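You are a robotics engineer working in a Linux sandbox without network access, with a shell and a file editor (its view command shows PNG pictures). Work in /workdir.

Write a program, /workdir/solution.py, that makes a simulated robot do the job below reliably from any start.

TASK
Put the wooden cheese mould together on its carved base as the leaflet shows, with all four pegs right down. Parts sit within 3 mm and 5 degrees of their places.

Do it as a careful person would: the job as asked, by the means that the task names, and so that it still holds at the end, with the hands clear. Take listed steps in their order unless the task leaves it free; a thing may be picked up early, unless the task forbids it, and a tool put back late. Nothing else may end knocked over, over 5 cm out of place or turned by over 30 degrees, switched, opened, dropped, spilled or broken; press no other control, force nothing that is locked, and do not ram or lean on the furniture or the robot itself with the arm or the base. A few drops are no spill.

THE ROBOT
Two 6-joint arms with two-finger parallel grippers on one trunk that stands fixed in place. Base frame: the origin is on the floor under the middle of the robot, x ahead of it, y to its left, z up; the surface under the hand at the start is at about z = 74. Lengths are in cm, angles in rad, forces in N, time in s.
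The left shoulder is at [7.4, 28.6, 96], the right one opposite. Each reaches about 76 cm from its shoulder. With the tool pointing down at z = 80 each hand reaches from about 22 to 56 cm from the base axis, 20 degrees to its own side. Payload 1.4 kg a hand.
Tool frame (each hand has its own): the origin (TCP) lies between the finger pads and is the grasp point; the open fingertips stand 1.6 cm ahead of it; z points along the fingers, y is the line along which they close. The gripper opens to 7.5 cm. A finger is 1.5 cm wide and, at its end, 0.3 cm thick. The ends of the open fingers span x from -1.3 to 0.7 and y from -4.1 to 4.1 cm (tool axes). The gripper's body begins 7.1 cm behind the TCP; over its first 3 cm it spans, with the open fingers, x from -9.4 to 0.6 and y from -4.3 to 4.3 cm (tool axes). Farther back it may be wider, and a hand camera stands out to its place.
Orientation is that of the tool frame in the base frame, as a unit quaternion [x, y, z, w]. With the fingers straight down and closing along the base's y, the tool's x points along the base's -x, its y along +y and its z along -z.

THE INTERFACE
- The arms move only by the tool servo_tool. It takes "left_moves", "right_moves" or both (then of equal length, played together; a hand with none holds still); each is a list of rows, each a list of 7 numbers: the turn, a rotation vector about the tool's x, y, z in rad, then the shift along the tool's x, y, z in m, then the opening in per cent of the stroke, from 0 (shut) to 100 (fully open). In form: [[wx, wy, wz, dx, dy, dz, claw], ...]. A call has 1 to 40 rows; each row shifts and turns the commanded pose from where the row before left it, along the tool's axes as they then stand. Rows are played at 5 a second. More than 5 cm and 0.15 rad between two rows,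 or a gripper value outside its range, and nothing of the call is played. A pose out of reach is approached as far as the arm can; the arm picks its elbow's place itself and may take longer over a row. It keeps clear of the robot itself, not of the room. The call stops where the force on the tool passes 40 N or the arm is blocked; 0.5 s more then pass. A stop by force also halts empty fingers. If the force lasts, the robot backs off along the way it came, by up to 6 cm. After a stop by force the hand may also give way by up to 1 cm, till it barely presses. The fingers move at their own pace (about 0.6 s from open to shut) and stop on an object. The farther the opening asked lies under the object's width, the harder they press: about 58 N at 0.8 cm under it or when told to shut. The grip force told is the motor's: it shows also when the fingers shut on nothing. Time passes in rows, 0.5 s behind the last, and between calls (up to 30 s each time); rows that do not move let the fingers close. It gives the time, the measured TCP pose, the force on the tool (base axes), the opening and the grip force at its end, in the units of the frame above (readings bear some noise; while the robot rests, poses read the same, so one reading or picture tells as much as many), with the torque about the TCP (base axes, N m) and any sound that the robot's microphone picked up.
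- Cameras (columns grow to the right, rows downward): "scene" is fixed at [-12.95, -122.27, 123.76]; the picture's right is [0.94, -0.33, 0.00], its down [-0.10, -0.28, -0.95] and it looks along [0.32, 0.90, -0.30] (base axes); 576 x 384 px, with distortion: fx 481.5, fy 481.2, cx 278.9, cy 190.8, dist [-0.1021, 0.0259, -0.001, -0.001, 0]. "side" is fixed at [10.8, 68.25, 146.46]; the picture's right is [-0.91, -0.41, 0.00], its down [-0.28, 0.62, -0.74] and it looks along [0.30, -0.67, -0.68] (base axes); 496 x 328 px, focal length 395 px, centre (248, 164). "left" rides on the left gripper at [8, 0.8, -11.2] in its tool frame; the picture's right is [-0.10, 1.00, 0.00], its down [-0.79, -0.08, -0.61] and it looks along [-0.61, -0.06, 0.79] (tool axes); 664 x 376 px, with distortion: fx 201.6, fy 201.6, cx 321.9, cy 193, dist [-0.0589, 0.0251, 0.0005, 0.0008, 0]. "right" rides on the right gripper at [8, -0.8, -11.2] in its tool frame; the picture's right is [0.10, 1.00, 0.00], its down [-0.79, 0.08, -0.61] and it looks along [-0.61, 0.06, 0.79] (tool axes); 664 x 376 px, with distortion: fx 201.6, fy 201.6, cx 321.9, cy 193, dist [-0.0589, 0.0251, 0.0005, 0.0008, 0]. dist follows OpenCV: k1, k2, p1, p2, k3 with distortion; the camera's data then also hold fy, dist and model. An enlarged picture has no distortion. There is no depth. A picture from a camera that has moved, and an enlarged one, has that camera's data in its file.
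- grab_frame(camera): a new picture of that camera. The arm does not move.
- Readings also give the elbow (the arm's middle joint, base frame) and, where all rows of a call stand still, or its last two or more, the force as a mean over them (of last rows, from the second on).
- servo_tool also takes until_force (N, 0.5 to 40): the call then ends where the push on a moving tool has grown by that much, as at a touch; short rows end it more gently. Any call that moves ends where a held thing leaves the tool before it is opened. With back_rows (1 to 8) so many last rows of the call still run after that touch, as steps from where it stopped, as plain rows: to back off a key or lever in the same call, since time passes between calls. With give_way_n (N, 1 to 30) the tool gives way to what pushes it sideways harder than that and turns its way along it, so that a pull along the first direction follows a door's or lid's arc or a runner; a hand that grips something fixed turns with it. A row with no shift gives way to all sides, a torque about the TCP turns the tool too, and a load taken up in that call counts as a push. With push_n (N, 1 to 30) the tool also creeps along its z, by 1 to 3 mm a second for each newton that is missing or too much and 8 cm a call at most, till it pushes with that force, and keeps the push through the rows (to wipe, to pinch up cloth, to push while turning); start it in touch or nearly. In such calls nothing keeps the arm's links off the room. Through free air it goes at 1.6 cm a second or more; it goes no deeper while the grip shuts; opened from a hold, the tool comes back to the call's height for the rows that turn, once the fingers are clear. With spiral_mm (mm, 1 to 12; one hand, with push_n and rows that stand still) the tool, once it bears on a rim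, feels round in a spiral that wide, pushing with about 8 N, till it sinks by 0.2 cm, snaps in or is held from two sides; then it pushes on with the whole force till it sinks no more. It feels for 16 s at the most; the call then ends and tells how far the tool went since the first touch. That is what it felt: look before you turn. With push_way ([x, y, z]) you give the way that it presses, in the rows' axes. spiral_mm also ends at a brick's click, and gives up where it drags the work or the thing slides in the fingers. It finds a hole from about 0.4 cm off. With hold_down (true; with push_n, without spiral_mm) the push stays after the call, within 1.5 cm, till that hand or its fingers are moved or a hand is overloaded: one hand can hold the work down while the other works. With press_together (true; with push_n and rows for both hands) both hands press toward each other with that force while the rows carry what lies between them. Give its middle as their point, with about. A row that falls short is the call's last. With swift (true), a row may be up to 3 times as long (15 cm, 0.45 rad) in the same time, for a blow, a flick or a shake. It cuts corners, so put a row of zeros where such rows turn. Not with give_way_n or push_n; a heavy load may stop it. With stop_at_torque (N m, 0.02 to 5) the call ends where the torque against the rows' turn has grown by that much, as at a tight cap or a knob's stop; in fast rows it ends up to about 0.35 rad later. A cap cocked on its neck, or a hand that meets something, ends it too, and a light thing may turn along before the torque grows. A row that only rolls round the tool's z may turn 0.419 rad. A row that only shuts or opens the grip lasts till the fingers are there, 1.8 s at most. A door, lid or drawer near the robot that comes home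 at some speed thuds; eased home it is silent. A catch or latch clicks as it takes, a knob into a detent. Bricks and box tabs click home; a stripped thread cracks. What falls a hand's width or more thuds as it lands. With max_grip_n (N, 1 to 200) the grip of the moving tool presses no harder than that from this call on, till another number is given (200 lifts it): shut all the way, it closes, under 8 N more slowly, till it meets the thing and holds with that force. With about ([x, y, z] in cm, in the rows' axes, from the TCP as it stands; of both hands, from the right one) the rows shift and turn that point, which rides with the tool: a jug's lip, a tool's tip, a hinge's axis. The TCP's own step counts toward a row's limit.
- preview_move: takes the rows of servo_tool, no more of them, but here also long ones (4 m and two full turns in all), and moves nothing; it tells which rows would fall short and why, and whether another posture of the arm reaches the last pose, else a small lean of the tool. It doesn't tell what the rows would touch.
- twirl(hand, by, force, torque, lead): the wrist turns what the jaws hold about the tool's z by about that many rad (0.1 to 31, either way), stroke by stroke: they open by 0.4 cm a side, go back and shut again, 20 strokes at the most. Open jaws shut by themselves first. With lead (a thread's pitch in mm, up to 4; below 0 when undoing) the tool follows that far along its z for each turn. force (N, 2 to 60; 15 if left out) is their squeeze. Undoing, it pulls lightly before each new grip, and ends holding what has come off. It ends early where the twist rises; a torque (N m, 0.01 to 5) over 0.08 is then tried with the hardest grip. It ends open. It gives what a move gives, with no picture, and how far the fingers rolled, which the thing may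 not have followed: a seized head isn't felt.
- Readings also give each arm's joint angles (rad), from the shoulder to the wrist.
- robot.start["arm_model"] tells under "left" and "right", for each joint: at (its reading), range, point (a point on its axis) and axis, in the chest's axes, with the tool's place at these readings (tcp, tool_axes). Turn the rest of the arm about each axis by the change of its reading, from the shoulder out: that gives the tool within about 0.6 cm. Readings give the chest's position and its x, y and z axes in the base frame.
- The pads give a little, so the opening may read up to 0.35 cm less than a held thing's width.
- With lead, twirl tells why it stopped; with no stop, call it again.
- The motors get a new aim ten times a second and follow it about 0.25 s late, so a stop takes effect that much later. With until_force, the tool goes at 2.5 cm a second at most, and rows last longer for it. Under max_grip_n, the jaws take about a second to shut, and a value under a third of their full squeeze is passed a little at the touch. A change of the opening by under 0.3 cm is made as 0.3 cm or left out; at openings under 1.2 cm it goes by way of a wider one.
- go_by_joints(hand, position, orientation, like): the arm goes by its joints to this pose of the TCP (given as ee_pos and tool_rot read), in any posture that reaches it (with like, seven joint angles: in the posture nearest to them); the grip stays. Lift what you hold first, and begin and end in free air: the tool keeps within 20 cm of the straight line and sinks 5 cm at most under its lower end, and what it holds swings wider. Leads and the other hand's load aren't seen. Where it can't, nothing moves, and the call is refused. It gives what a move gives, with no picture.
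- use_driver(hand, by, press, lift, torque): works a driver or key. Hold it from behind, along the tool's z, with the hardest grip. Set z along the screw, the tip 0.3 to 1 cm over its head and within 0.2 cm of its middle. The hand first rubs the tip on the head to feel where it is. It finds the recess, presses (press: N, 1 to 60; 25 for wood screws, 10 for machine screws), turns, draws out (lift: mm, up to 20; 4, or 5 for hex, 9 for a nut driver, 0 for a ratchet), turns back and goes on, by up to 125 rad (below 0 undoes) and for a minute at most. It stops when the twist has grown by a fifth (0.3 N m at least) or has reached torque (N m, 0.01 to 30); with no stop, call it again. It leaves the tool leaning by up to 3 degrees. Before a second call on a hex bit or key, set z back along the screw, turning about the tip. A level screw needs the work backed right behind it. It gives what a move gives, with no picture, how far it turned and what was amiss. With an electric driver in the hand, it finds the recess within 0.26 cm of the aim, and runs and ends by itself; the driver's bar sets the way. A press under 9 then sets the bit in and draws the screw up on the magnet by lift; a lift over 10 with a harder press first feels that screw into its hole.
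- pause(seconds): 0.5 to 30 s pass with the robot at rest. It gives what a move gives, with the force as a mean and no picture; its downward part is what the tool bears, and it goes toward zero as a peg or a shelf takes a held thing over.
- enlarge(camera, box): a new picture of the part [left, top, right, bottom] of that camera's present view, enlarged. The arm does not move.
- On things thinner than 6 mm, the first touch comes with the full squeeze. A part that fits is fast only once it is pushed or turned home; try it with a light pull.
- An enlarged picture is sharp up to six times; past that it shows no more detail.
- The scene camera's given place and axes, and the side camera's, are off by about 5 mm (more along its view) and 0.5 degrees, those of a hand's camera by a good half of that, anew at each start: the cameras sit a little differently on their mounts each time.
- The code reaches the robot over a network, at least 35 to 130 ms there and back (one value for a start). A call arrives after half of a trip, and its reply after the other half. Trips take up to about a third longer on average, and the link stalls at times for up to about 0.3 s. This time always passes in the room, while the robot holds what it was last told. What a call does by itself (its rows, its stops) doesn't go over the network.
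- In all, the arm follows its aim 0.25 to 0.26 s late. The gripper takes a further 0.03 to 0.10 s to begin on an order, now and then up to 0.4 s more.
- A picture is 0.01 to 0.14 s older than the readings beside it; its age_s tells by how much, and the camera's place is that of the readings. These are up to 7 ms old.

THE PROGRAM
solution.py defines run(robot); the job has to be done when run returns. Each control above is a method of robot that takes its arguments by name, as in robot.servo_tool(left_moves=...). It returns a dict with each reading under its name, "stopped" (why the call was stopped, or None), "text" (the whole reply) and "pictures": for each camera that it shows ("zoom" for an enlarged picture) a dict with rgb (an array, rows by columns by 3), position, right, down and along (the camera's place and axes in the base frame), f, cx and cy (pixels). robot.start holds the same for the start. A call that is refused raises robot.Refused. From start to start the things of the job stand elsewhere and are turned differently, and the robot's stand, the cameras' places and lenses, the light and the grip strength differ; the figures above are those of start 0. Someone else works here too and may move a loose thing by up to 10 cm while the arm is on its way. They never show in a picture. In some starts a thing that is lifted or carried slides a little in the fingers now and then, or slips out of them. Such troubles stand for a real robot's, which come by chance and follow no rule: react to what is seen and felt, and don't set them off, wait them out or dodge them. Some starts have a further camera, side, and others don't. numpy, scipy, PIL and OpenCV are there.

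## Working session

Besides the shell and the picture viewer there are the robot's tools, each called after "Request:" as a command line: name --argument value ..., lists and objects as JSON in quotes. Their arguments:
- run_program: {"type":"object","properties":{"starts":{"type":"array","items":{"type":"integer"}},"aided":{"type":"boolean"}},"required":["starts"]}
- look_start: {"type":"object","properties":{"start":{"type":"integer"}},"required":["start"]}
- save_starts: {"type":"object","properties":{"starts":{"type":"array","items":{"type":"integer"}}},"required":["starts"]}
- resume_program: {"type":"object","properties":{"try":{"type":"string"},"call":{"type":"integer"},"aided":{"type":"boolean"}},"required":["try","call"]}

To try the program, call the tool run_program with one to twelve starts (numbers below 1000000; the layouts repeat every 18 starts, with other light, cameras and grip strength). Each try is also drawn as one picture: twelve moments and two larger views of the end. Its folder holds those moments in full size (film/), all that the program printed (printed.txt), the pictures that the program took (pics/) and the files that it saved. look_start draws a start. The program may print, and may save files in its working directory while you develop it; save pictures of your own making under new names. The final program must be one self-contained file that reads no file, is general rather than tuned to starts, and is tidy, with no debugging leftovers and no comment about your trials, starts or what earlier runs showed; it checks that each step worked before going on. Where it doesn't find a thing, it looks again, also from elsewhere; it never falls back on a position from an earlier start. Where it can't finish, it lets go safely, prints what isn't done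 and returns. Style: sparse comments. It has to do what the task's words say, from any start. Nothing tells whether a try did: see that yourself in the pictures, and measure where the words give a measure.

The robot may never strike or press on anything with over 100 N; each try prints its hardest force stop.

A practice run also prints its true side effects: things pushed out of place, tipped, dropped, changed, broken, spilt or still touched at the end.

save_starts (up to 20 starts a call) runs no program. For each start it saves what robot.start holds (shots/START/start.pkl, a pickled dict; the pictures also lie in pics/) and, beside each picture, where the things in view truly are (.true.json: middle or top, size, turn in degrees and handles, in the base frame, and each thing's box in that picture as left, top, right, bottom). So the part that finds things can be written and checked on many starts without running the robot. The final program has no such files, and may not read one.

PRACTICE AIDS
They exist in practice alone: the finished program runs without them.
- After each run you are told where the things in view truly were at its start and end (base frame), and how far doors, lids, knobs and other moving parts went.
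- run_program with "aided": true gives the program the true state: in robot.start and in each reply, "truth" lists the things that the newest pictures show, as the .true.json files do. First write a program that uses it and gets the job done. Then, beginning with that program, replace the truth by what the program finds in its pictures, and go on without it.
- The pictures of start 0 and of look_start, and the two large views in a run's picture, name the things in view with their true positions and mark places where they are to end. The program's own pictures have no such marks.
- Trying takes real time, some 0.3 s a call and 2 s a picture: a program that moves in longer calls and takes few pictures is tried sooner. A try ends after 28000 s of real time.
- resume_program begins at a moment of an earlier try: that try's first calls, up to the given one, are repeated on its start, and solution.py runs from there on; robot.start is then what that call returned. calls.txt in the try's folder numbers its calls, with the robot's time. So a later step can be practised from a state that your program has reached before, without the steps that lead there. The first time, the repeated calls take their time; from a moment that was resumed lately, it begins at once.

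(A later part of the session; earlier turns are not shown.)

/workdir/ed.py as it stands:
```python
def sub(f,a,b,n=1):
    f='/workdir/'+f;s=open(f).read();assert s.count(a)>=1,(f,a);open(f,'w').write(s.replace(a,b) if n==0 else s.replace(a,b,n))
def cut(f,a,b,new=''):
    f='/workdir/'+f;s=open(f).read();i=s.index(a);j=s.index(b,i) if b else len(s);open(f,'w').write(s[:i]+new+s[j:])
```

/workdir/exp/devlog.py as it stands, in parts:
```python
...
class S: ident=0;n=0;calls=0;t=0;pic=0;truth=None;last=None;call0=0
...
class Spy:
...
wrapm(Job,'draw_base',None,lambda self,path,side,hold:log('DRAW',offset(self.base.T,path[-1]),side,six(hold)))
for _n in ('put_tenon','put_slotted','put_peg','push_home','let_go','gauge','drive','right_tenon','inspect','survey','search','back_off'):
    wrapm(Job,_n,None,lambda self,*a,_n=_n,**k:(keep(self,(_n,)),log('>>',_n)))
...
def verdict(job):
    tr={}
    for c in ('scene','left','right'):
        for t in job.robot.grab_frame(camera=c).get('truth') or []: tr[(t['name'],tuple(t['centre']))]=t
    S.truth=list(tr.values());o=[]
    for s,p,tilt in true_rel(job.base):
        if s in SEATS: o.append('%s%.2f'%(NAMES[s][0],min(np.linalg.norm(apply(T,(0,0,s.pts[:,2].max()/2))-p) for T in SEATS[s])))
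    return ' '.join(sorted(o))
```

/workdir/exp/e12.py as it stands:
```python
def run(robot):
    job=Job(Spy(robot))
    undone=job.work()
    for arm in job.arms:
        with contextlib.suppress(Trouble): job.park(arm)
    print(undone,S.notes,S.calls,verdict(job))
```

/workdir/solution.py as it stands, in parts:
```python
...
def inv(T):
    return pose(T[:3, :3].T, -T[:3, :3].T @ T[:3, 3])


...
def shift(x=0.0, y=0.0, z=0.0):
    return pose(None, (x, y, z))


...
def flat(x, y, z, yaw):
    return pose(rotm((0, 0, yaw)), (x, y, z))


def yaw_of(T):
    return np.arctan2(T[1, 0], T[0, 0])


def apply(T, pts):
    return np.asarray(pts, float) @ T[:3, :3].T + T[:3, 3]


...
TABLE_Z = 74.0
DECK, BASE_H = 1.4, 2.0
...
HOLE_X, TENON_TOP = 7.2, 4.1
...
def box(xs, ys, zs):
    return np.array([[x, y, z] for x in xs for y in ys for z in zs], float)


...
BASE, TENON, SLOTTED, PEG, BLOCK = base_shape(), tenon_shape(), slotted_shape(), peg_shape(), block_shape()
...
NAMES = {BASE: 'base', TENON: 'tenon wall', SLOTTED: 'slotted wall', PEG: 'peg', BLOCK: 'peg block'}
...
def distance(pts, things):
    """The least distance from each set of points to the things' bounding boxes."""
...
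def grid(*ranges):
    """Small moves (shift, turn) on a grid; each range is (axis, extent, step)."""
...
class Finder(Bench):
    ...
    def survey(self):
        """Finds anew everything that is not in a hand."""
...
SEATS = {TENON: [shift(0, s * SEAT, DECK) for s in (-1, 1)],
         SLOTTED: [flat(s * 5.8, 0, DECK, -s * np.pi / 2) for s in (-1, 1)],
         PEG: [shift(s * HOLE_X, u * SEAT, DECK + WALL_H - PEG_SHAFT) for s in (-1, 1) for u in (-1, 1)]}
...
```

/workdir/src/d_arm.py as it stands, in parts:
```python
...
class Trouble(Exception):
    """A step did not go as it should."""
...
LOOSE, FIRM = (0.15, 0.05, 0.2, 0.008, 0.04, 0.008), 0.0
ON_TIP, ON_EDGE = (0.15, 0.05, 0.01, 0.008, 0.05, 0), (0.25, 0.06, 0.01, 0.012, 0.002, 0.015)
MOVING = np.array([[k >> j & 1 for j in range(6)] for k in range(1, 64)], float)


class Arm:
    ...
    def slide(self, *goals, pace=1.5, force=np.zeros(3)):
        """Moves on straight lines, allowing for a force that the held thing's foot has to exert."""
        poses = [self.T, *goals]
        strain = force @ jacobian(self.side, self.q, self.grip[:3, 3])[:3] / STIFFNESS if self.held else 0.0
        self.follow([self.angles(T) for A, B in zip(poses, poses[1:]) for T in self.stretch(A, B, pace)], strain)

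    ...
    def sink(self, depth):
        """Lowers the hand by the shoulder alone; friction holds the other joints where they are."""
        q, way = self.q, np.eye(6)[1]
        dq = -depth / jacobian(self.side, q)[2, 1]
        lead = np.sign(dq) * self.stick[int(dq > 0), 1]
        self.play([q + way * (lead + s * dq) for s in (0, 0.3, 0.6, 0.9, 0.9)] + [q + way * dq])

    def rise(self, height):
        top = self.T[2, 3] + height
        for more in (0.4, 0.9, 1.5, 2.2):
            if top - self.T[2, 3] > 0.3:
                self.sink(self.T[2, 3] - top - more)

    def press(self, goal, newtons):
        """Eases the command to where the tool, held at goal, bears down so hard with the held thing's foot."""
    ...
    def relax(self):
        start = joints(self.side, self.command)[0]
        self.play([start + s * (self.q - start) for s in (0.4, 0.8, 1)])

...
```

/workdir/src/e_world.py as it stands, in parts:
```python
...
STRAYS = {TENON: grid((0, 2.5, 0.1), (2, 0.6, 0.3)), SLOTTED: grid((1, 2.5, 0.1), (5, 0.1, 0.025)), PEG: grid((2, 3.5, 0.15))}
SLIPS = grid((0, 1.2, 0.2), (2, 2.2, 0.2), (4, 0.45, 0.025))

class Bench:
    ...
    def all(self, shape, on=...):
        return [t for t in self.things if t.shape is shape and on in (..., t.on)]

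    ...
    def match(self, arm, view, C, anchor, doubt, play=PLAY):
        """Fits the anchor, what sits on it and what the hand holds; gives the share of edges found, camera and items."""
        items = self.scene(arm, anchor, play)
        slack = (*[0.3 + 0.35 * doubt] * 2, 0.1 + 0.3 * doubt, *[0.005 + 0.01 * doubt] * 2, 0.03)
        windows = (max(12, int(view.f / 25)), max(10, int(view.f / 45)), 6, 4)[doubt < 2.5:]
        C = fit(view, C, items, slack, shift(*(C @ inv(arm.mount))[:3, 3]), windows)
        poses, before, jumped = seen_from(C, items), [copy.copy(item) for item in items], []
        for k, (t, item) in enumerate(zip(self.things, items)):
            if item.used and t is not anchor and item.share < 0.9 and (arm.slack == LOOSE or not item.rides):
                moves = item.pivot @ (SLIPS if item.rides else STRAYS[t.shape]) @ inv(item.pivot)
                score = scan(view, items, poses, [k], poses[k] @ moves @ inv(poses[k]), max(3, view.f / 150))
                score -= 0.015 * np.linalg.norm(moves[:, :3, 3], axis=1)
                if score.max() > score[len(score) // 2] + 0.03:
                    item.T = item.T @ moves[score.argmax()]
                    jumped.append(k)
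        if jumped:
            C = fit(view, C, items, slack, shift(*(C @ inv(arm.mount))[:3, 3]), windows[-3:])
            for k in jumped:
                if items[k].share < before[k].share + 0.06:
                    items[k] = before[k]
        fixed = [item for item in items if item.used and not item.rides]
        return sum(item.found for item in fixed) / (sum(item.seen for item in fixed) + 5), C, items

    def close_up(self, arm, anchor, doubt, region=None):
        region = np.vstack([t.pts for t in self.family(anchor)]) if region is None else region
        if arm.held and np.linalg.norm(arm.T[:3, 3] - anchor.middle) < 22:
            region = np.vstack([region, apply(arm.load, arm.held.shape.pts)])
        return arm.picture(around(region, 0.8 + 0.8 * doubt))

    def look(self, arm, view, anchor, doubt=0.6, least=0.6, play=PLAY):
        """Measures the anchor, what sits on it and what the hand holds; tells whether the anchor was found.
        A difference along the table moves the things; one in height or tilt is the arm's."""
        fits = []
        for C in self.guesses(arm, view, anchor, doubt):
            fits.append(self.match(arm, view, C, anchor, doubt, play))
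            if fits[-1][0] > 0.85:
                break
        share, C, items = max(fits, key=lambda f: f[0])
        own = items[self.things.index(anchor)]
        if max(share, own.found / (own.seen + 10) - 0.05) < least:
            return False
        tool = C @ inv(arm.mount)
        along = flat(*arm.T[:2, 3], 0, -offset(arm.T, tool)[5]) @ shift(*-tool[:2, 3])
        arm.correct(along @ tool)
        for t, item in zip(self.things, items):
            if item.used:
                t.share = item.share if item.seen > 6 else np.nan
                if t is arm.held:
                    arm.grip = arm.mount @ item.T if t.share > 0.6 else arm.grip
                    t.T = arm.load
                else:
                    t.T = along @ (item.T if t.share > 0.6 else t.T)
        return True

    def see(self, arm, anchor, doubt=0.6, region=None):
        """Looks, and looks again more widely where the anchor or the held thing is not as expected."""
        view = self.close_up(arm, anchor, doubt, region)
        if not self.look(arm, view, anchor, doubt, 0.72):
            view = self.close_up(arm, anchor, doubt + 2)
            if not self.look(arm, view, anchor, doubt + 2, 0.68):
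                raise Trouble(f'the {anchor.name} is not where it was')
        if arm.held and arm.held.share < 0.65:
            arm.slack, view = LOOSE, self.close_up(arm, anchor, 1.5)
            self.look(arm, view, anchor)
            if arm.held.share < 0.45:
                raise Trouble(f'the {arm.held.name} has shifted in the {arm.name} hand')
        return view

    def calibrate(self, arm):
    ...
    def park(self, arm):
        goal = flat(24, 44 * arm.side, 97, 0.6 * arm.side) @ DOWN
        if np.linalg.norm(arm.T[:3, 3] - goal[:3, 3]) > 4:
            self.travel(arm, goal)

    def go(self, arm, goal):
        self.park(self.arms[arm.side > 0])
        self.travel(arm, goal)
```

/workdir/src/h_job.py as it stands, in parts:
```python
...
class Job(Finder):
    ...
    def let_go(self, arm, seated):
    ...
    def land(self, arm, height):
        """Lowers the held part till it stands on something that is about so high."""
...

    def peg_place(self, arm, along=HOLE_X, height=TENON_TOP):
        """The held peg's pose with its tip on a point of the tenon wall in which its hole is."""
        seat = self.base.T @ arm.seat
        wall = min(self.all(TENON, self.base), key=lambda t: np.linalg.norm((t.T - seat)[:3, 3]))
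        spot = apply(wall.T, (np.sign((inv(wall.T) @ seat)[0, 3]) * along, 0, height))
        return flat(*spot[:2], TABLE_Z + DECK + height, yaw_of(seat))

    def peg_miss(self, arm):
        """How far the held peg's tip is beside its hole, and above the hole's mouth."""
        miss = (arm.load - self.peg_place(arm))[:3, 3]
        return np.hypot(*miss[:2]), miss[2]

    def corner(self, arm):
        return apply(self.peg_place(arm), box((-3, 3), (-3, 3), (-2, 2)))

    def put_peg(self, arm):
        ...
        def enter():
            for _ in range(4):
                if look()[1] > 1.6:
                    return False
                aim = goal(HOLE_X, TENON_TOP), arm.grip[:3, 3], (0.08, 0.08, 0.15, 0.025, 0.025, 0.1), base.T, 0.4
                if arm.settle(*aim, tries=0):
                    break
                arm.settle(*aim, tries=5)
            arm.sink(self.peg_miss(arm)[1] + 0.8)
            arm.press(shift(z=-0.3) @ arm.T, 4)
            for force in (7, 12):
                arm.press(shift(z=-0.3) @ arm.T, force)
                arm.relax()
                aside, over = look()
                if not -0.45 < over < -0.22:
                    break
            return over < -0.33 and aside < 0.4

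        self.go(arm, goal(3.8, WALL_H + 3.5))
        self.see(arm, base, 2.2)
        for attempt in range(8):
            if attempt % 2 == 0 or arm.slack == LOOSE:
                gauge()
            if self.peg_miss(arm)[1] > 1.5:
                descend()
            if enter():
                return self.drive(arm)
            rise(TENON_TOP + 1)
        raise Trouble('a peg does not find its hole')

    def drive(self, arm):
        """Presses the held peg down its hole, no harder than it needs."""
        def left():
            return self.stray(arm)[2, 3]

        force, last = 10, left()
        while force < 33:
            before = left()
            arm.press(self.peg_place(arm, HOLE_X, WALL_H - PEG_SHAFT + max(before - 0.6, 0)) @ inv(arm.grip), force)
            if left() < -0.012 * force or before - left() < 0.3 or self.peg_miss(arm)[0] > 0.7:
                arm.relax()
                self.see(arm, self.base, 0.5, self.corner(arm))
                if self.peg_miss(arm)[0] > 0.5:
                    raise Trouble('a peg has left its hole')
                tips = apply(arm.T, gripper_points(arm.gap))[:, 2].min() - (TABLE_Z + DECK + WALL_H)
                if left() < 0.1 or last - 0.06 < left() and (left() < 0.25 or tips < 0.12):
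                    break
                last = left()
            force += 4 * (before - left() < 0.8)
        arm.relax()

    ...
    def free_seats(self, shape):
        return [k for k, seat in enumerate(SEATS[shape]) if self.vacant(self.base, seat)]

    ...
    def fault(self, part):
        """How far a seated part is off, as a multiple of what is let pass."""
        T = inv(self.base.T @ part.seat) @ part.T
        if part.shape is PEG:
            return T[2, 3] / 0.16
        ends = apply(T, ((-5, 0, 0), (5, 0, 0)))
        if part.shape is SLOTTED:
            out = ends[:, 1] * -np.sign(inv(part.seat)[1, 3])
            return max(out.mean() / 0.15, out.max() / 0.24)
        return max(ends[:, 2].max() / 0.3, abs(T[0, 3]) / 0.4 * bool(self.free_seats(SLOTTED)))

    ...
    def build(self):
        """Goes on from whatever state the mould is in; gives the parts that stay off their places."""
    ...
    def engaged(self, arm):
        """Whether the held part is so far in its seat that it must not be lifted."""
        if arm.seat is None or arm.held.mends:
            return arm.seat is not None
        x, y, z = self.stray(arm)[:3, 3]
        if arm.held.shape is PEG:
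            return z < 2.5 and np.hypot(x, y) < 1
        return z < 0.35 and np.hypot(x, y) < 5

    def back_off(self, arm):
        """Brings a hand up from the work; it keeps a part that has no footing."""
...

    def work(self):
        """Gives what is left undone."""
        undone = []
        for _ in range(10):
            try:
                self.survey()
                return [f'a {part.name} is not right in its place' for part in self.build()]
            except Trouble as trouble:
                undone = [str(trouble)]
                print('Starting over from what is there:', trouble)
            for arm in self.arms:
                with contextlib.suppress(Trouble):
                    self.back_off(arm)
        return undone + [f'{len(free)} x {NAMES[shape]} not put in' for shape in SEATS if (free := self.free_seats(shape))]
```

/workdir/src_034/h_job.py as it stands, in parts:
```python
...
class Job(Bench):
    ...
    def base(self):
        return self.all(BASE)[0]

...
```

View /workdir/v/m.jpg

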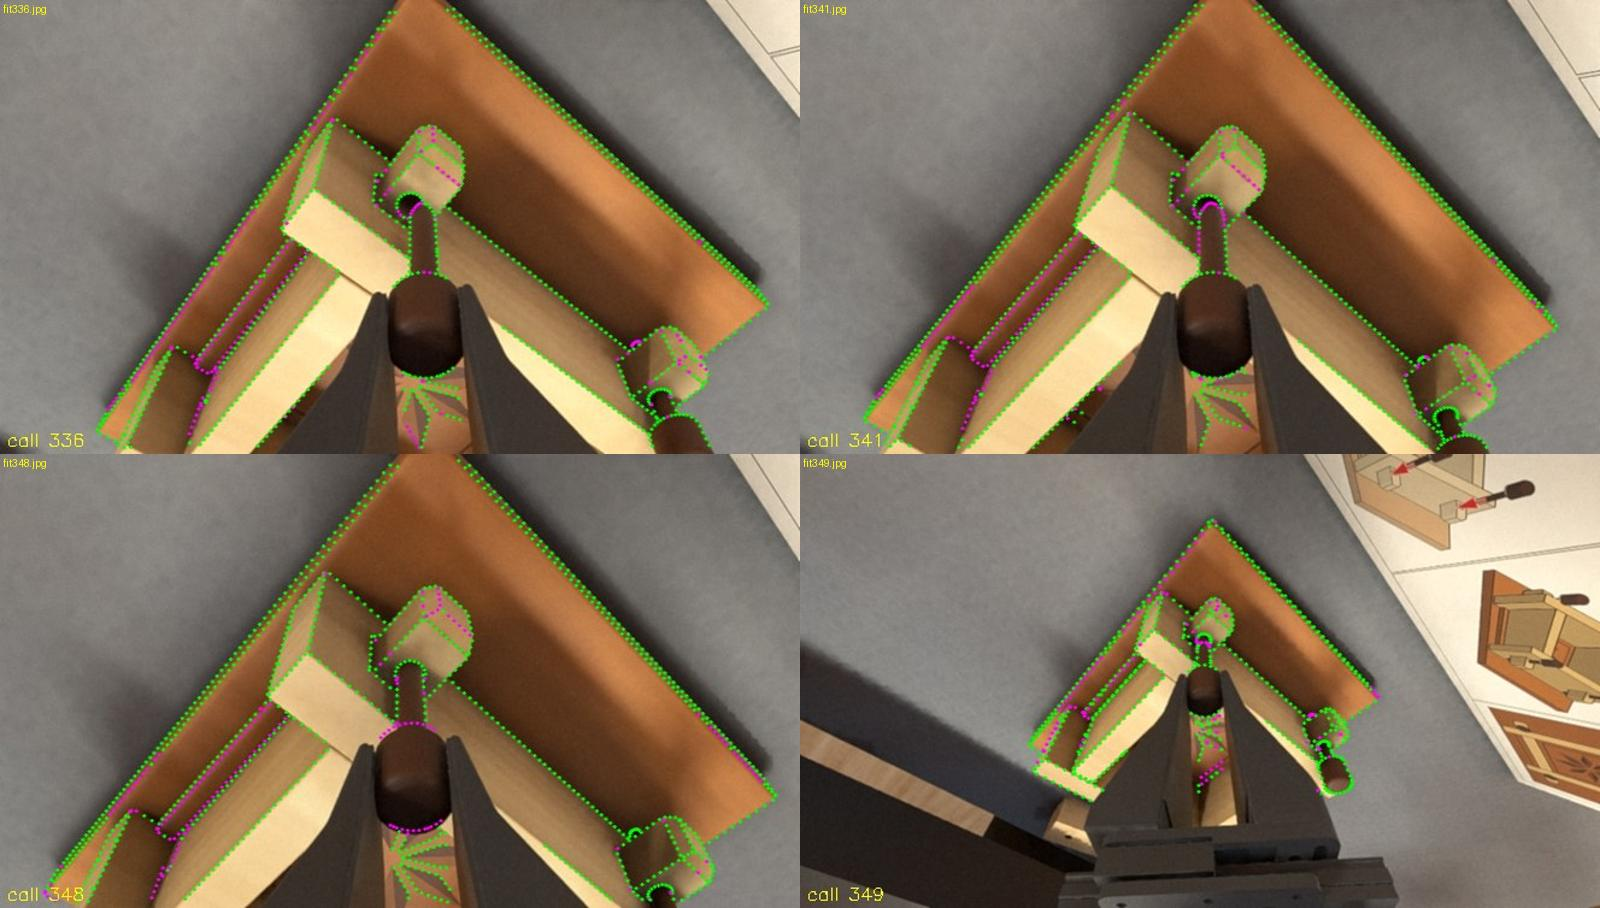

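```bash
cd /workdir && cat > /tmp/p1.py <<'EOF'
import sys; sys.path.insert(0,'/workdir')
from ed import *
sub('exp/devlog.py','job.robot.grab_frame','job.arms[0].robot.grab_frame')
sub('exp/devlog.py',"'survey','search','back_off')","'survey','search','back_off','caught','set_down')")
sub('src/d_arm.py','''ON_TIP, ON_EDGE = (0.15, 0.05, 0.01, 0.008, 0.05, 0), (0.25, 0.06, 0.01, 0.012, 0.002, 0.015)
''','''ON_TIP, ON_EDGE = (0.15, 0.05, 0.01, 0.008, 0.05, 0), (0.25, 0.06, 0.01, 0.012, 0.002, 0.015)
IN_HOLE = (0.01, 0.02, 0.15, 0.004, 0.01, 0)
''')
sub('src/e_world.py','SLIPS = grid((0, 1.2, 0.2), (2, 2.2, 0.2), (4, 0.45, 0.025))','SLIPS = {LOOSE: grid((0, 1.2, 0.2), (2, 2.2, 0.2), (4, 0.45, 0.025)), IN_HOLE: grid((2, 1.2, 0.1))}')
sub('src/e_world.py','(arm.slack == LOOSE or not item.rides)','(arm.slack in SLIPS or not item.rides)')
sub('src/e_world.py','(SLIPS if item.rides else','(SLIPS[arm.slack] if item.rides else')
sub('src/e_world.py','''        fixed = [item for item in items if item.used and not item.rides]
        return sum(item.found for item in fixed) / (sum(item.seen for item in fixed) + 5), C, items
''','''        fixed, own = [item for item in items if item.used and not item.rides], items[self.things.index(anchor)]
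        share = sum(item.found for item in fixed) / (sum(item.seen for item in fixed) + 5)
        return max(share, own.found / (own.seen + 10) - 0.05), C, items
''')
sub('src/e_world.py','''        own = items[self.things.index(anchor)]
        if max(share, own.found / (own.seen + 10) - 0.05) < least:
''','''        if share < least:
''')
sub('src/e_world.py','''        if arm.held and arm.held.share < 0.65:
            arm.slack, view = LOOSE, self.close_up(arm, anchor, 1.5)
            self.look(arm, view, anchor)
            if arm.held.share < 0.45:
                raise Trouble(f'the {arm.held.name} has shifted in the {arm.name} hand')
        return view
''','''        if arm.held and arm.held.share < 0.65 and arm.slack != IN_HOLE:
            grip, slack = arm.grip, arm.slack
            arm.slack, view = LOOSE, self.close_up(arm, anchor, 1.5)
            self.look(arm, view, anchor)
            if arm.held.share < 0.45:
                raise Trouble(f'the {arm.held.name} has shifted in the {arm.name} hand')
            old, new = (apply(inv(arm.mount) @ T, arm.held.shape.pts) for T in (grip, arm.grip))
            if (np.linalg.norm(np.cross(old, new), axis=1) / np.linalg.norm(old, axis=1)).max() < 0.1:
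                arm.grip, arm.slack = grip, slack
        return view
''')
cut('src/h_job.py','    def peg_place(','    def peg_miss(','''    def peg_wall(self, arm):
        return min(self.all(TENON, self.base), key=lambda t: np.linalg.norm((t.T - self.base.T @ arm.seat)[:3, 3]))

    def peg_place(self, arm, along=HOLE_X, height=TENON_TOP):
        """The held peg's pose with its tip on a point of the tenon wall in which its hole is."""
        seat, wall = self.base.T @ arm.seat, self.peg_wall(arm)
        spot = apply(wall.T, (np.sign((inv(wall.T) @ seat)[0, 3]) * along, 0, height))
        return flat(*spot[:2], TABLE_Z + DECK + height, yaw_of(seat))

''')
sub('src/h_job.py','''                if look()[1] > 1.6:
                    return False
''','''                if look()[1] > 1.6 or arm.slack == LOOSE:
                    return False
''')
sub('src/h_job.py','''            arm.sink(self.peg_miss(arm)[1] + 0.8)
''','''            arm.sink(self.peg_miss(arm)[1] + 0.8)
            arm.slack = IN_HOLE
''')
sub('src/h_job.py','''                return self.drive(arm)
            rise(TENON_TOP + 1)
        raise Trouble('a peg does not find its hole')
''','''                return self.drive(arm)
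            if self.caught(arm):
                return
            rise(TENON_TOP + 1)
        raise Trouble('a peg does not find its hole')

    def caught(self, arm):
        """Lifts a pressed peg a little and tells whether its wall comes along; if so, both are set down again."""
        if arm.slack != IN_HOLE:
            return False
        wall, start = self.peg_wall(arm), arm.T
        hole = apply(inv(wall.T), self.peg_place(arm)[:3, 3])
        arm.rise(0.6)
        view = self.close_up(arm, self.base, 0.5, self.corner(arm))
        item = self.match(arm, view, arm.camera, self.base, 0.6)[2][self.things.index(wall)]
        if item.share > 0.6 and np.linalg.norm(apply(item.T - wall.T, hole)) < 0.3:
            arm.slack = FIRM
            return False
        arm.slide(start, pace=0.3)
        arm.press(shift(z=-0.3) @ start, 8)
        arm.relax()
        return True
''')
sub('src/h_job.py','''        force, last = 10, left()
''','''        force, last, arm.slack = 10, left(), IN_HOLE
''')
sub('src/h_job.py','max(out.mean() / 0.15, out.max() / 0.24)','max(out.mean() / 0.2, out.max() / 0.28)')
sub('src/h_job.py','''            return z < 2.5 and np.hypot(x, y) < 1
''','''            return z < 2.3 and np.hypot(x, y) < 0.7 or self.caught(arm)
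''')
cut('src/h_job.py','    def work(self):',None,'''    def set_down(self, arm):
        """Leaves the held part on a clear spot of the table."""
        spots = box(np.arange(28, 46, 2), arm.side * np.arange(6, 46, 2), (TABLE_Z,))
        spot = spots[distance(spots[:, None], [t for t in sum(self.lost, self.things) if t is not arm.held]).argmax()]
        goal = flat(*spot, yaw_of(arm.load)) @ inv(arm.grip)
        self.go(arm, shift(z=1.5) @ goal)
        self.land(arm, TABLE_Z)
        self.let_go(arm, False)

    def work(self):
        """Gives what is left undone."""
        undone, searches = [], 0
        for _ in range(12):
            try:
                self.survey()
                return [f'a {part.name} is not right in its place' for part in self.build()]
            except Trouble as trouble:
                undone, searches = [str(trouble)], searches + bool(self.lost)
                print('Starting over from what is there:', trouble)
            for arm in self.arms:
                with contextlib.suppress(Trouble):
                    self.back_off(arm)
            if searches == 2:
                break
        return undone + [f'{len(free)} x {NAMES[shape]} not put in' for shape in SEATS if (free := self.free_seats(shape))]

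    def clear(self):
        for arm in self.arms:
            with contextlib.suppress(Trouble):
                if arm.held:
                    self.set_down(arm)
                self.park(arm)
''')
sub('src/i_run.py','''    for arm in job.arms:
        with contextlib.suppress(Trouble):
            job.park(arm)
''','''    job.clear()
''')
open('/workdir/exp/e12.py','w').write('''def run(robot):
    job=Job(Spy(robot))
    undone=job.work()
    job.clear()
    print(undone,S.notes,S.calls,verdict(job))
''')
EOF
python3 /tmp/p1.py && ./mk.sh exp/devlog.py exp/e12.py && python3 -c "
import ast,sys
import subprocess
print(subprocess.run('python3 -m pyflakes solution.py',shell=True,capture_output=True,text=True).stdout[:1500])"
```

```text
(no output)
```

Request:
run_program --starts '[36,37,38,39,40,41,42,43,44,45,46,47]' --aided true

```text
start 36: the program ran to its end; ended at 1179 s after 679 calls; force stops 0; side effects: none; picture: runs/039_start36/film.png
truly, at the start (base frame, cm): carved mould base middle [41.7, -7.4, 75.0], turned 173.0 degrees; tenon wall middle [23.1, 23.0, 77.0], turned -56.0 degrees; slotted wall middle [44.5, 29.7, 77.0], turned 178.0 degrees; tenon wall middle [30.8, -44.8, 77.0], turned -21.0 degrees; slotted wall middle [33.1, -26.1, 77.0], turned -121.0 degrees; mould peg middle [21.9, -0.7, 78.0], turned -89.0 degrees; mould peg middle [22.0, -4.7, 78.0], turned -89.0 degrees; mould peg middle [22.1, -8.7, 78.0], turned -89.0 degrees; mould peg middle [22.1, -12.7, 78.0], turned -89.0 degrees; peg block middle [22.0, -6.7, 75.6], turned -89.0 degrees; leaflet middle [67.3, -5.7, 87.3], turned -92.0 degrees
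truly, at the end (base frame, cm): carved mould base middle [41.6, -7.6, 75.0], turned 173.0 degrees; tenon wall middle [42.3, -1.8, 78.4], turned -7.0 degrees; slotted wall middle [35.8, -6.9, 78.4], turned -7.0 degrees; tenon wall middle [40.9, -13.4, 78.4], turned -7.0 degrees; slotted wall middle [47.4, -8.3, 78.4], turned -6.0 degrees; mould peg middle [33.8, -12.5, 79.7], turned -66.0 degrees; mould peg middle [48.0, -14.2, 79.8], turned 9.0 degrees; mould peg middle [35.2, -1.0, 79.8], turned -67.0 degrees; mould peg middle [49.4, -2.7, 79.9], turned -112.0 degrees; peg block middle [22.0, -6.6, 75.6], turned -89.0 degrees
[] ['mend tenon', 'mend tenon', 'mend tenon', 'mend peg', 'mend peg'] 676 p0.06 p0.12 p0.12 p0.21 s0.04 s0.04 t0.03 t0.03

start 37: the program ran to its end; ended at 957 s after 619 calls; force stops 0; side effects: none; picture: runs/039_start37/film.png
truly, at the start (base frame, cm): carved mould base middle [55.3, 11.1, 75.0], turned -59.0 degrees; tenon wall middle [35.4, 30.2, 77.0], turned -74.0 degrees; slotted wall middle [54.9, 43.1, 77.0], turned -102.0 degrees; tenon wall middle [37.2, -33.4, 77.0], turned 85.0 degrees; slotted wall middle [42.6, -11.5, 77.0], turned 75.0 degrees; mould peg middle [33.3, 11.3, 78.0], turned -69.0 degrees; mould peg middle [34.7, 7.6, 78.0], turned -69.0 degrees; mould peg middle [36.2, 3.9, 78.0], turned -69.0 degrees; mould peg middle [37.6, 0.2, 78.0], turned -69.0 degrees; peg block middle [35.5, 5.7, 75.6], turned -69.0 degrees
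truly, at the end (base frame, cm): carved mould base middle [47.6, 10.0, 75.0], turned -71.0 degrees; tenon wall middle [53.1, 11.9, 78.4], turned -71.0 degrees; slotted wall middle [45.7, 15.5, 78.4], turned -71.0 degrees; tenon wall middle [42.1, 8.1, 78.4], turned -71.0 degrees; slotted wall middle [49.5, 4.4, 78.4], turned 109.0 degrees; mould peg middle [39.8, 14.8, 79.8], turned -73.0 degrees; mould peg middle [44.4, 1.3, 79.8], turned 63.0 degrees; mould peg middle [50.7, 18.7, 79.7], turned -86.0 degrees; mould peg middle [55.4, 5.1, 79.8], turned 19.0 degrees
[] ['mend slott', 'mend slott', 'mend slott', 'mend slott', 'mend slott', 'mend peg', 'mend peg'] 616 p0.06 p0.11 p0.11 p0.16 s0.02 s0.12 t0.01 t0.01

start 38: the program ran to its end; ended at 935 s after 563 calls; force stops 0; side effects: none; picture: runs/039_start38/film.png
truly, at the start (base frame, cm): carved mould base middle [57.3, 6.7, 75.0], turned 6.0 degrees; tenon wall middle [47.2, 29.8, 77.0], turned 80.0 degrees; slotted wall middle [61.6, 24.1, 77.0], turned 67.0 degrees; tenon wall middle [37.6, -24.1, 77.0], turned 103.0 degrees; slotted wall middle [51.0, -22.3, 77.0], turned 100.0 degrees; mould peg middle [36.5, 19.1, 78.0], turned -88.0 degrees; mould peg middle [36.7, 15.1, 78.0], turned -88.0 degrees; mould peg middle [36.8, 11.1, 78.0], turned -88.0 degrees; mould peg middle [36.9, 7.1, 78.0], turned -88.0 degrees; peg block middle [36.7, 13.1, 75.6], turned -88.0 degrees
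truly, at the end (base frame, cm): carved mould base middle [49.9, 3.1, 75.0], turned 55.0 degrees; tenon wall middle [45.2, 6.5, 78.4], turned 55.0 degrees; slotted wall middle [53.3, 7.9, 78.4], turned 54.0 degrees; tenon wall middle [54.6, -0.2, 78.4], turned -126.0 degrees; slotted wall middle [46.5, -1.6, 78.4], turned -125.0 degrees; mould peg middle [41.0, 0.7, 79.7], turned 55.0 degrees; mould peg middle [58.8, 5.6, 79.8], turned -35.0 degrees; mould peg middle [50.5, -6.0, 79.8], turned -51.0 degrees; mould peg middle [49.3, 12.4, 79.7], turned -126.0 degrees; peg block middle [37.1, 13.1, 75.6], turned -90.0 degrees
Starting over from what is there: a slotted wall slipped out of the right hand
[] ['mend tenon', 'mend peg'] 560 p0.07 p0.12 p0.16 p0.17 s0.09 s0.09 t0.08 t0.09

start 39: the program ran to its end; ended at 827 s after 465 calls; force stops 0; side effects: none; picture: runs/039_start39/film.png
truly, at the start (base frame, cm): carved mould base middle [44.2, -3.0, 75.0], turned 127.0 degrees; tenon wall middle [19.0, 22.0, 77.0], turned -92.0 degrees; slotted wall middle [26.9, 25.9, 77.0], turned 29.0 degrees; tenon wall middle [24.4, -29.3, 77.0], turned -89.0 degrees; slotted wall middle [42.1, -29.3, 77.0], turned 70.0 degrees; mould peg middle [22.8, -3.6, 78.0], turned -92.0 degrees; mould peg middle [22.7, -7.6, 78.0], turned -92.0 degrees; mould peg middle [22.6, -11.6, 78.0], turned -92.0 degrees; mould peg middle [22.5, -15.6, 78.0], turned -92.0 degrees; peg block middle [22.6, -9.6, 75.6], turned -92.0 degrees; leaflet middle [72.4, -15.8, 87.3], turned -93.0 degrees
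truly, at the end (base frame, cm): carved mould base middle [44.1, -3.1, 75.0], turned 127.0 degrees; tenon wall middle [48.0, -0.3, 79.0], turned -65.0 degrees; slotted wall middle [40.2, 2.8, 78.9], turned 118.0 degrees; tenon wall middle [37.6, -5.2, 79.0], turned -65.0 degrees; slotted wall middle [45.3, -8.1, 79.0], turned 115.0 degrees; mould peg middle [22.8, -3.7, 78.0], turned -92.0 degrees; mould peg middle [43.0, 8.2, 78.8], turned -53.0 degrees; mould peg middle [51.2, -6.7, 80.4], turned -171.0 degrees; mould peg middle [22.4, -15.7, 78.0], turned -92.0 degrees; peg block middle [22.6, -9.7, 75.6], turned -92.0 degrees
Starting over from what is there: a peg has left its hole
Starting over from what is there: not found: base
Starting over from what is there: not found: base
['not found: base', '2 x peg not put in'] ['mend slott'] 462 p12.76 p19.62 p2.42 p2.65 s1.42 s2.40 t1.19 t2.40

start 40: the program ran to its end; ended at 1850 s after 1117 calls; force stops 1, the hardest at 40 N; side effects: mould peg on the floor; picture: runs/039_start40/film.png
truly, at the start (base frame, cm): carved mould base middle [58.2, 0.9, 75.0], turned -105.0 degrees; tenon wall middle [43.9, 23.8, 77.0], turned 172.0 degrees; slotted wall middle [61.8, 24.4, 77.0], turned 132.0 degrees; tenon wall middle [44.6, -36.7, 77.0], turned 102.0 degrees; slotted wall middle [51.7, -27.2, 77.0], turned -167.0 degrees; mould peg middle [41.4, 0.4, 78.0], turned -110.0 degrees; mould peg middle [40.0, -3.4, 78.0], turned -110.0 degrees; mould peg middle [38.7, -7.2, 78.0], turned -110.0 degrees; mould peg middle [37.4, -10.9, 78.0], turned -110.0 degrees; peg block middle [39.4, -5.3, 75.6], turned -110.0 degrees
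truly, at the end (base frame, cm): carved mould base middle [51.7, -4.3, 75.0], turned -103.0 degrees; tenon wall middle [46.0, -3.2, 78.4], turned -103.0 degrees; slotted wall middle [53.2, 1.8, 78.4], turned 80.0 degrees; tenon wall middle [57.5, -4.9, 78.4], turned -103.0 degrees; slotted wall middle [50.2, -10.8, 78.4], turned -105.0 degrees; mould peg middle [41.3, 0.5, 78.0], turned -109.0 degrees; mould peg middle [59.1, 2.1, 79.8], turned -13.0 degrees; mould peg middle [38.7, -7.1, 78.0], turned -109.0 degrees; mould peg middle [28.3, -43.2, 0.7], turned 176.0 degrees
Starting over from what is there: stopped in row 2 (right hand): the force on the tool passed its limit at 40 N (the readings are from after the stop); the commanded pose is now the measured one
Starting over from what is there: a peg has left its hole
Starting over from what is there: the right arm fell short
Starting over from what is there: a peg does not find its hole
Starting over from what is there: the base is not where it was
Starting over from what is there: not found: tenon wall
Starting over from what is there: the base is not where it was
Starting over from what is there: the base is not where it was
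Starting over from what is there: the base is not where it was
Starting over from what is there: not found: tenon wall
['not found: tenon wall', '3 x peg not put in'] ['mend tenon', 'mend tenon', 'mend slott'] 1114 p0.71 p6.63 p7.46 p87.19 s0.49 s0.87 t0.21 t0.72

start 41: the program ran to its end; ended at 1534 s after 775 calls; force stops 0; side effects: none; picture: runs/039_start41/film.png
truly, at the start (base frame, cm): carved mould base middle [51.1, -12.7, 75.0], turned 90.0 degrees; tenon wall middle [30.9, 13.5, 77.0], turned 45.0 degrees; slotted wall middle [45.2, 16.9, 77.0], turned -149.0 degrees; tenon wall middle [50.0, -28.6, 77.0], turned 1.0 degrees; slotted wall middle [49.0, -36.4, 77.0], turned 64.0 degrees; mould peg middle [26.2, -10.3, 78.0], turned -74.0 degrees; mould peg middle [27.2, -14.1, 78.0], turned -74.0 degrees; mould peg middle [28.3, -18.0, 78.0], turned -74.0 degrees; mould peg middle [29.4, -21.8, 78.0], turned -74.0 degrees; peg block middle [27.8, -16.0, 75.6], turned -74.0 degrees
truly, at the end (base frame, cm): carved mould base middle [50.8, -12.8, 75.0], turned 90.0 degrees; tenon wall middle [45.1, -13.4, 78.4], turned 91.0 degrees; slotted wall middle [50.8, -6.9, 78.4], turned -89.0 degrees; tenon wall middle [56.7, -12.6, 78.4], turned 91.0 degrees; slotted wall middle [51.0, -19.0, 78.4], turned 92.0 degrees; mould peg middle [26.3, -10.2, 78.0], turned -73.0 degrees; mould peg middle [27.5, -14.1, 78.0], turned -73.0 degrees; mould peg middle [28.6, -28.2, 74.7], turned -141.0 degrees; mould peg middle [29.8, -21.7, 78.0], turned -73.0 degrees; peg block middle [28.1, -16.0, 75.6], turned -73.0 degrees
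Starting over from what is there: a slotted wall slipped out of the right hand
Starting over from what is there: a peg slipped out of the right hand
Starting over from what is there: the base is not where it was
Starting over from what is there: the peg is not where it was
Starting over from what is there: the base is not where it was
Starting over from what is there: the base is not where it was
Starting over from what is there: not found: slotted wall
Starting over from what is there: not found: slotted wall
['not found: slotted wall', '4 x peg not put in'] ['mend tenon'] 772 p15.37 p18.53 p18.99 p19.31 s0.10 s0.45 t0.22 t0.61

start 42: the program ran to its end; ended at 767 s after 472 calls; force stops 0; side effects: none; picture: runs/039_start42/film.png
truly, at the start (base frame, cm): carved mould base middle [51.8, 0.1, 75.0], turned 165.0 degrees; tenon wall middle [47.5, 23.2, 77.0], turned -1.0 degrees; slotted wall middle [46.0, 33.8, 77.0], turned 90.0 degrees; tenon wall middle [43.9, -25.5, 77.0], turned -145.0 degrees; slotted wall middle [52.4, -41.0, 77.0], turned -135.0 degrees; mould peg middle [30.0, -5.7, 78.0], turned -84.0 degrees; mould peg middle [30.5, -9.7, 78.0], turned -84.0 degrees; mould peg middle [30.9, -13.7, 78.0], turned -84.0 degrees; mould peg middle [31.3, -17.6, 78.0], turned -84.0 degrees; peg block middle [30.7, -11.7, 75.6], turned -84.0 degrees
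truly, at the end (base frame, cm): carved mould base middle [47.5, -2.1, 75.0], turned 143.0 degrees; tenon wall middle [50.9, 2.6, 78.4], turned -37.0 degrees; slotted wall middle [42.8, 1.4, 78.4], turned 144.0 degrees; tenon wall middle [44.1, -6.8, 78.4], turned 143.0 degrees; slotted wall middle [52.2, -5.7, 78.4], turned -37.0 degrees; mould peg middle [38.3, -2.5, 79.7], turned -67.0 degrees; mould peg middle [45.2, 6.8, 79.8], turned -37.0 degrees; mould peg middle [56.7, -1.7, 79.8], turned -96.0 degrees; mould peg middle [49.8, -11.1, 79.7], turned 129.0 degrees; peg block middle [31.0, -11.6, 75.6], turned -82.0 degrees
[] ['mend slott', 'mend peg', 'mend peg', 'mend peg'] 469 p0.06 p0.10 p0.14 p0.14 s0.07 s0.13 t0.11 t0.11

start 43: the program ran to its end; ended at 1968 s after 1251 calls; force stops 0; side effects: none; picture: runs/039_start43/film.png
truly, at the start (base frame, cm): carved mould base middle [46.7, 3.7, 75.0], turned -170.0 degrees; tenon wall middle [32.6, 25.5, 77.0], turned -100.0 degrees; slotted wall middle [48.6, 30.5, 77.0], turned 163.0 degrees; tenon wall middle [31.6, -22.5, 77.0], turned -24.0 degrees; slotted wall middle [53.0, -20.9, 77.0], turned -142.0 degrees; mould peg middle [28.7, 9.8, 78.0], turned -94.0 degrees; mould peg middle [28.4, 5.8, 78.0], turned -94.0 degrees; mould peg middle [28.1, 1.9, 78.0], turned -94.0 degrees; mould peg middle [27.8, -2.1, 78.0], turned -94.0 degrees; peg block middle [28.3, 3.8, 75.6], turned -94.0 degrees
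truly, at the end (base frame, cm): carved mould base middle [43.5, 3.0, 75.0], turned -170.0 degrees; tenon wall middle [42.4, 8.8, 78.4], turned -169.0 degrees; slotted wall middle [49.2, 4.1, 78.4], turned 11.0 degrees; tenon wall middle [44.6, -2.6, 78.4], turned 11.0 degrees; slotted wall middle [37.8, 2.0, 78.4], turned 11.0 degrees; mould peg middle [49.5, 10.1, 79.8], turned 161.0 degrees; mould peg middle [35.4, 7.4, 79.8], turned -3.0 degrees; mould peg middle [51.6, -1.3, 79.8], turned 5.0 degrees; mould peg middle [37.6, -4.0, 79.8], turned -3.0 degrees
Starting over from what is there: a slotted wall does not go over the tenons
Starting over from what is there: the base is not where it was
Starting over from what is there: a slotted wall is not in its place
Starting over from what is there: the peg block is not where it was
Starting over from what is there: the peg block is not where it was
[] ['mend tenon', 'mend tenon', 'mend tenon', 'mend tenon', 'mend tenon', 'mend tenon', 'mend tenon', 'mend tenon', 'mend tenon', 'mend tenon', 'mend slott', 'mend slott', 'mend slott', 'mend peg', 'mend peg', 'mend slott'] 1248 p0.13 p0.17 p0.21 p0.21 s0.01 s0.09 t0.11 t0.16

start 44: the program ran to its end; ended at 680 s after 412 calls; force stops 0; side effects: none; picture: runs/039_start44/film.png
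truly, at the start (base frame, cm): carved mould base middle [37.5, 7.3, 75.0], turned -174.0 degrees; tenon wall middle [29.8, 34.5, 77.0], turned 104.0 degrees; slotted wall middle [23.0, 28.7, 77.0], turned -177.0 degrees; tenon wall middle [35.1, -12.0, 77.0], turned -2.0 degrees; slotted wall middle [27.0, -24.9, 77.0], turned 43.0 degrees; mould peg middle [18.8, 5.6, 78.0], turned -78.0 degrees; mould peg middle [19.6, 1.7, 78.0], turned -78.0 degrees; mould peg middle [20.5, -2.2, 78.0], turned -78.0 degrees; mould peg middle [21.4, -6.2, 78.0], turned -78.0 degrees; peg block middle [20.1, -0.3, 75.6], turned -78.0 degrees; leaflet middle [64.1, 1.9, 87.3], turned -86.0 degrees
truly, at the end (base frame, cm): carved mould base middle [37.5, 7.0, 75.0], turned -173.0 degrees; tenon wall middle [36.8, 12.8, 78.4], turned -173.0 degrees; slotted wall middle [43.3, 7.8, 78.4], turned -173.0 degrees; tenon wall middle [38.2, 1.3, 78.4], turned 7.0 degrees; slotted wall middle [31.7, 6.4, 78.4], turned -174.0 degrees; mould peg middle [45.3, 2.1, 79.8], turned 141.0 degrees; mould peg middle [43.9, 13.6, 79.8], turned 158.0 degrees; mould peg middle [31.0, 0.5, 79.8], turned -70.0 degrees; mould peg middle [29.7, 12.0, 79.8], turned -53.0 degrees
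[] ['mend slott'] 409 p0.11 p0.12 p0.15 p0.19 s0.10 s0.12 t0.03 t0.08

start 45: the program ran to its end; ended at 894 s after 558 calls; force stops 0; side effects: none; picture: runs/039_start45/film.png
truly, at the start (base frame, cm): carved mould base middle [56.8, 7.4, 75.0], turned 16.0 degrees; tenon wall middle [40.4, 35.2, 77.0], turned -72.0 degrees; slotted wall middle [62.1, 35.8, 77.0], turned 48.0 degrees; tenon wall middle [40.4, -18.4, 77.0], turned 96.0 degrees; slotted wall middle [52.7, -17.7, 77.0], turned 19.0 degrees; mould peg middle [37.9, 18.9, 78.0], turned -89.0 degrees; mould peg middle [38.0, 14.9, 78.0], turned -89.0 degrees; mould peg middle [38.1, 10.9, 78.0], turned -89.0 degrees; mould peg middle [38.2, 6.9, 78.0], turned -89.0 degrees; peg block middle [38.0, 12.9, 75.6], turned -89.0 degrees
truly, at the end (base frame, cm): carved mould base middle [50.8, 5.1, 75.0], turned 65.0 degrees; tenon wall middle [45.5, 7.5, 78.4], turned 64.0 degrees; slotted wall middle [53.2, 10.3, 78.4], turned 65.0 degrees; tenon wall middle [56.0, 2.5, 78.4], turned 65.0 degrees; slotted wall middle [48.2, -0.2, 78.4], turned 65.0 degrees; mould peg middle [42.4, 1.1, 79.8], turned 65.0 degrees; mould peg middle [52.9, -3.9, 79.8], turned -41.0 degrees; mould peg middle [59.0, 9.0, 79.9], turned -25.0 degrees; mould peg middle [48.6, 14.0, 79.8], turned -115.0 degrees; peg block middle [38.1, 13.0, 75.6], turned -89.0 degrees
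[] ['mend slott', 'mend slott', 'mend peg', 'mend slott', 'mend slott'] 555 p0.14 p0.15 p0.17 p0.29 s0.08 s0.16 t0.06 t0.16

start 46: the program ran to its end; ended at 1321 s after 899 calls; force stops 0; side effects: none; picture: runs/039_start46/film.png
truly, at the start (base frame, cm): carved mould base middle [58.5, -2.3, 75.0], turned -111.0 degrees; tenon wall middle [41.7, 24.9, 77.0], turned -100.0 degrees; slotted wall middle [49.1, 35.7, 77.0], turned 162.0 degrees; tenon wall middle [42.7, -26.8, 77.0], turned 47.0 degrees; slotted wall middle [59.5, -29.0, 77.0], turned 29.0 degrees; mould peg middle [34.7, 9.6, 78.0], turned -86.0 degrees; mould peg middle [34.9, 5.6, 78.0], turned -86.0 degrees; mould peg middle [35.2, 1.6, 78.0], turned -86.0 degrees; mould peg middle [35.5, -2.4, 78.0], turned -86.0 degrees; peg block middle [35.1, 3.6, 75.6], turned -86.0 degrees
truly, at the end (base frame, cm): carved mould base middle [51.5, -2.0, 75.0], turned -110.0 degrees; tenon wall middle [45.9, -0.1, 78.4], turned 71.0 degrees; slotted wall middle [53.3, 3.5, 78.4], turned 71.0 degrees; tenon wall middle [56.9, -4.0, 78.4], turned 70.0 degrees; slotted wall middle [49.4, -7.5, 78.4], turned 70.0 degrees; mould peg middle [54.5, -10.8, 79.8], turned -5.0 degrees; mould peg middle [43.5, -6.8, 79.8], turned 39.0 degrees; mould peg middle [59.3, 2.8, 79.8], turned -34.0 degrees; mould peg middle [48.3, 6.6, 79.8], turned -140.0 degrees
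[] ['mend slott', 'mend slott', 'mend slott', 'mend peg', 'mend slott', 'mend peg'] 896 p0.11 p0.12 p0.17 p0.27 s0.13 s0.19 t0.07 t0.16

start 47: the program ran to its end; ended at 818 s after 497 calls; force stops 0; side effects: none; picture: runs/039_start47/film.png
truly, at the start (base frame, cm): carved mould base middle [38.9, 9.6, 75.0], turned 169.0 degrees; tenon wall middle [25.4, 34.3, 77.0], turned 153.0 degrees; slotted wall middle [44.0, 35.3, 77.0], turned -125.0 degrees; tenon wall middle [21.1, -18.8, 77.0], turned 96.0 degrees; slotted wall middle [29.6, -15.9, 77.0], turned 170.0 degrees; mould peg middle [20.1, 15.6, 78.0], turned -88.0 degrees; mould peg middle [20.3, 11.6, 78.0], turned -88.0 degrees; mould peg middle [20.5, 7.6, 78.0], turned -88.0 degrees; mould peg middle [20.6, 3.6, 78.0], turned -88.0 degrees; peg block middle [20.4, 9.6, 75.6], turned -88.0 degrees; leaflet middle [67.1, 23.4, 87.3], turned -96.0 degrees
truly, at the end (base frame, cm): carved mould base middle [39.0, 9.5, 75.0], turned 169.0 degrees; tenon wall middle [40.1, 15.2, 78.4], turned 169.0 degrees; slotted wall middle [44.7, 8.4, 78.4], turned -11.0 degrees; tenon wall middle [37.9, 3.9, 78.4], turned -11.0 degrees; slotted wall middle [33.3, 10.7, 78.4], turned 169.0 degrees; mould peg middle [44.9, 2.5, 79.8], turned 139.0 degrees; mould peg middle [30.9, 5.2, 79.8], turned -101.0 degrees; mould peg middle [47.1, 13.9, 79.8], turned 139.0 degrees; mould peg middle [33.1, 16.6, 79.8], turned -85.0 degrees; peg block middle [20.4, 9.7, 75.6], turned -88.0 degrees
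[] ['mend tenon', 'mend slott', 'mend slott', 'mend slott', 'mend slott'] 494 p0.12 p0.13 p0.14 p0.14 s0.01 s0.09 t0.02 t0.11
```

```bash
cd /workdir && for s in 39 40; do echo == $s; grep -E "MOVE|MEND|TROUBLE|faults|STOP|SHORT|TEXT|caught" runs/039_start$s/log.txt | sed -E 's/ +/ /g' | cut -c1-150 | head -60; done
```

```text
== 39
[24 39s] MOVE tenon wall [19.15 22.57] seat [0.00 5.82] risk 5.4 left skew 24 hold [-1.68 0.00 4.98] tilt 15 yaw -50
[67 119s] faults ['t0.1']
[67 119s] MOVE tenon wall [ 24.87 -29.52] seat [ 0.00 -5.82] risk 0.0 right skew 0 hold [-0.06 0.00 5.00] tilt 5 yaw -51
[110 192s] faults ['t0.1', 't0.6']
[110 192s] MOVE slotted wall [ 42.47 -29.50] seat [5.80 0.00] risk 0.0 right skew 0 hold [-0.12 0.00 4.99] tilt 10 yaw 40
[168 269s] faults ['s0.5', 't0.6', 't0.4']
[168 269s] MOVE slotted wall [26.93 26.41] seat [-5.80 0.00] risk 0.0 left skew 0 hold [-0.06 0.00 5.00] tilt 5 yaw 40
[214 349s] faults ['s0.9', 's0.2', 't0.2', 't0.6']
[214 349s] MOVE peg [ 22.52 -11.12] seat [7.20 5.82] risk 1.2 right skew 0 hold [-0.30 0.00 6.98] tilt 25 yaw 39
[270 429s] faults ['s1.7', 's0.2', 't0.2', 'p0.1', 't0.6']
[270 429s] MEND slotted wall [5.80 0.00] 1.66
[289 456s] faults ['s0.7', 's0.1', 't0.2', 'p-0.1', 't0.7']
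[289 456s] MOVE peg [22.90 -7.46] seat [-7.20 5.82] risk 0.0 left skew 0 hold [-0.06 0.00 7.05] tilt 5 yaw -50
[335 525s] TROUBLE a peg has left its hole
[336 527s] >> caught
[400 675s] TROUBLE not found: base
[459 819s] TROUBLE not found: base
== 40
[30 56s] MOVE tenon wall [ 44.31 -37.00] seat [ 0.00 -5.82] risk 1.8 right skew 0 hold [-1.90 0.00 4.87] tilt 35 yaw 74
[83 144s] STOPPED stopped in row 2 (right hand): the force on the tool passed its limit at 40 N (the readings are from after the stop); the commanded 
[83 144s] TROUBLE stopped in row 2 (right hand): the force on the tool passed its limit at 40 N (the readings are from after the stop); the commanded 
[158 285s] faults ['t0.7']
[158 285s] MOVE tenon wall [43.68 24.26] seat [0.00 5.82] risk 0.8 left skew 0 hold [0.18 0.00 4.98] tilt -15 yaw 74
[208 370s] faults ['t0.7', 't0.4']
[208 370s] MOVE slotted wall [62.41 26.19] seat [5.80 0.00] risk 1.6 left skew 0 hold [-1.90 0.00 4.87] tilt 35 yaw -15
[248 442s] faults ['t1.9', 't0.8', 's0.3']
[248 442s] MEND tenon wall [ 0.00 -5.82] 1.92
[277 489s] faults ['t1.1', 't0.8', 's0.2']
[277 489s] MEND tenon wall [ 0.00 -5.82] 1.14
[306 537s] faults ['t0.3', 't0.8', 's0.2']
[306 537s] MOVE slotted wall [ 51.56 -27.57] seat [-5.80 0.00] risk 0.2 right skew 0 hold [-1.62 0.00 4.99] tilt 10 yaw -11
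[345 602s] faults ['t0.2', 't0.6', 's0.4', 's0.2']
[345 602s] MOVE peg [41.50 -3.07] seat [ 7.20 -5.82] risk 6.2 left skew 0 hold [-0.40 0.00 6.92] tilt 35 yaw -30
[405 702s] faults ['t0.2', 'p-0.1', 't0.7', 's0.5', 's1.1']
[405 702s] MEND slotted wall [5.80 0.00] 1.13
[423 740s] faults ['t0.2', 'p-0.0', 't0.6', 's0.6', 's0.3']
[423 740s] MOVE peg [37.71 -9.99] seat [-7.20 -5.82] risk 0.9 right skew 0 hold [-0.30 0.00 6.98] tilt 25 yaw 60
[472 811s] TROUBLE a peg has left its hole
[474 814s] >> caught
[513 876s] SHORT ["right hand out of reach, approached as far as the arm can: row 1 (row 1: the arm can't take that pose from this posture; short by 0
[514 877s] TROUBLE the right arm fell short
[516 879s] >> caught
[572 956s] >> caught
[589 979s] >> caught
[637 1038s] >> caught
[652 1055s] >> caught
[698 1110s] >> caught
[730 1145s] >> caught
[772 1193s] >> caught
[803 1224s] >> caught
[805 1226s] TROUBLE a peg does not find its hole
[807 1229s] >> caught
[863 1339s] TROUBLE the base is not where it was
[865 1344s] >> caught
[943 1487s] TROUBLE not found: tenon wall
[945 1491s] >> caught
[990 1581s] TROUBLE the base is not where it was
[992 1586s] >> caught
[1007 1615s] TROUBLE the base is not where it was
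[1009 1619s] >> caught
[1023 1648s] TROUBLE the base is not where it was
[1025 1653s] >> caught
[1102 1817s] TROUBLE not found: tenon wall
[1104 1820s] >> caught
[1112 1839s] TEXT ['heard: thud']
```

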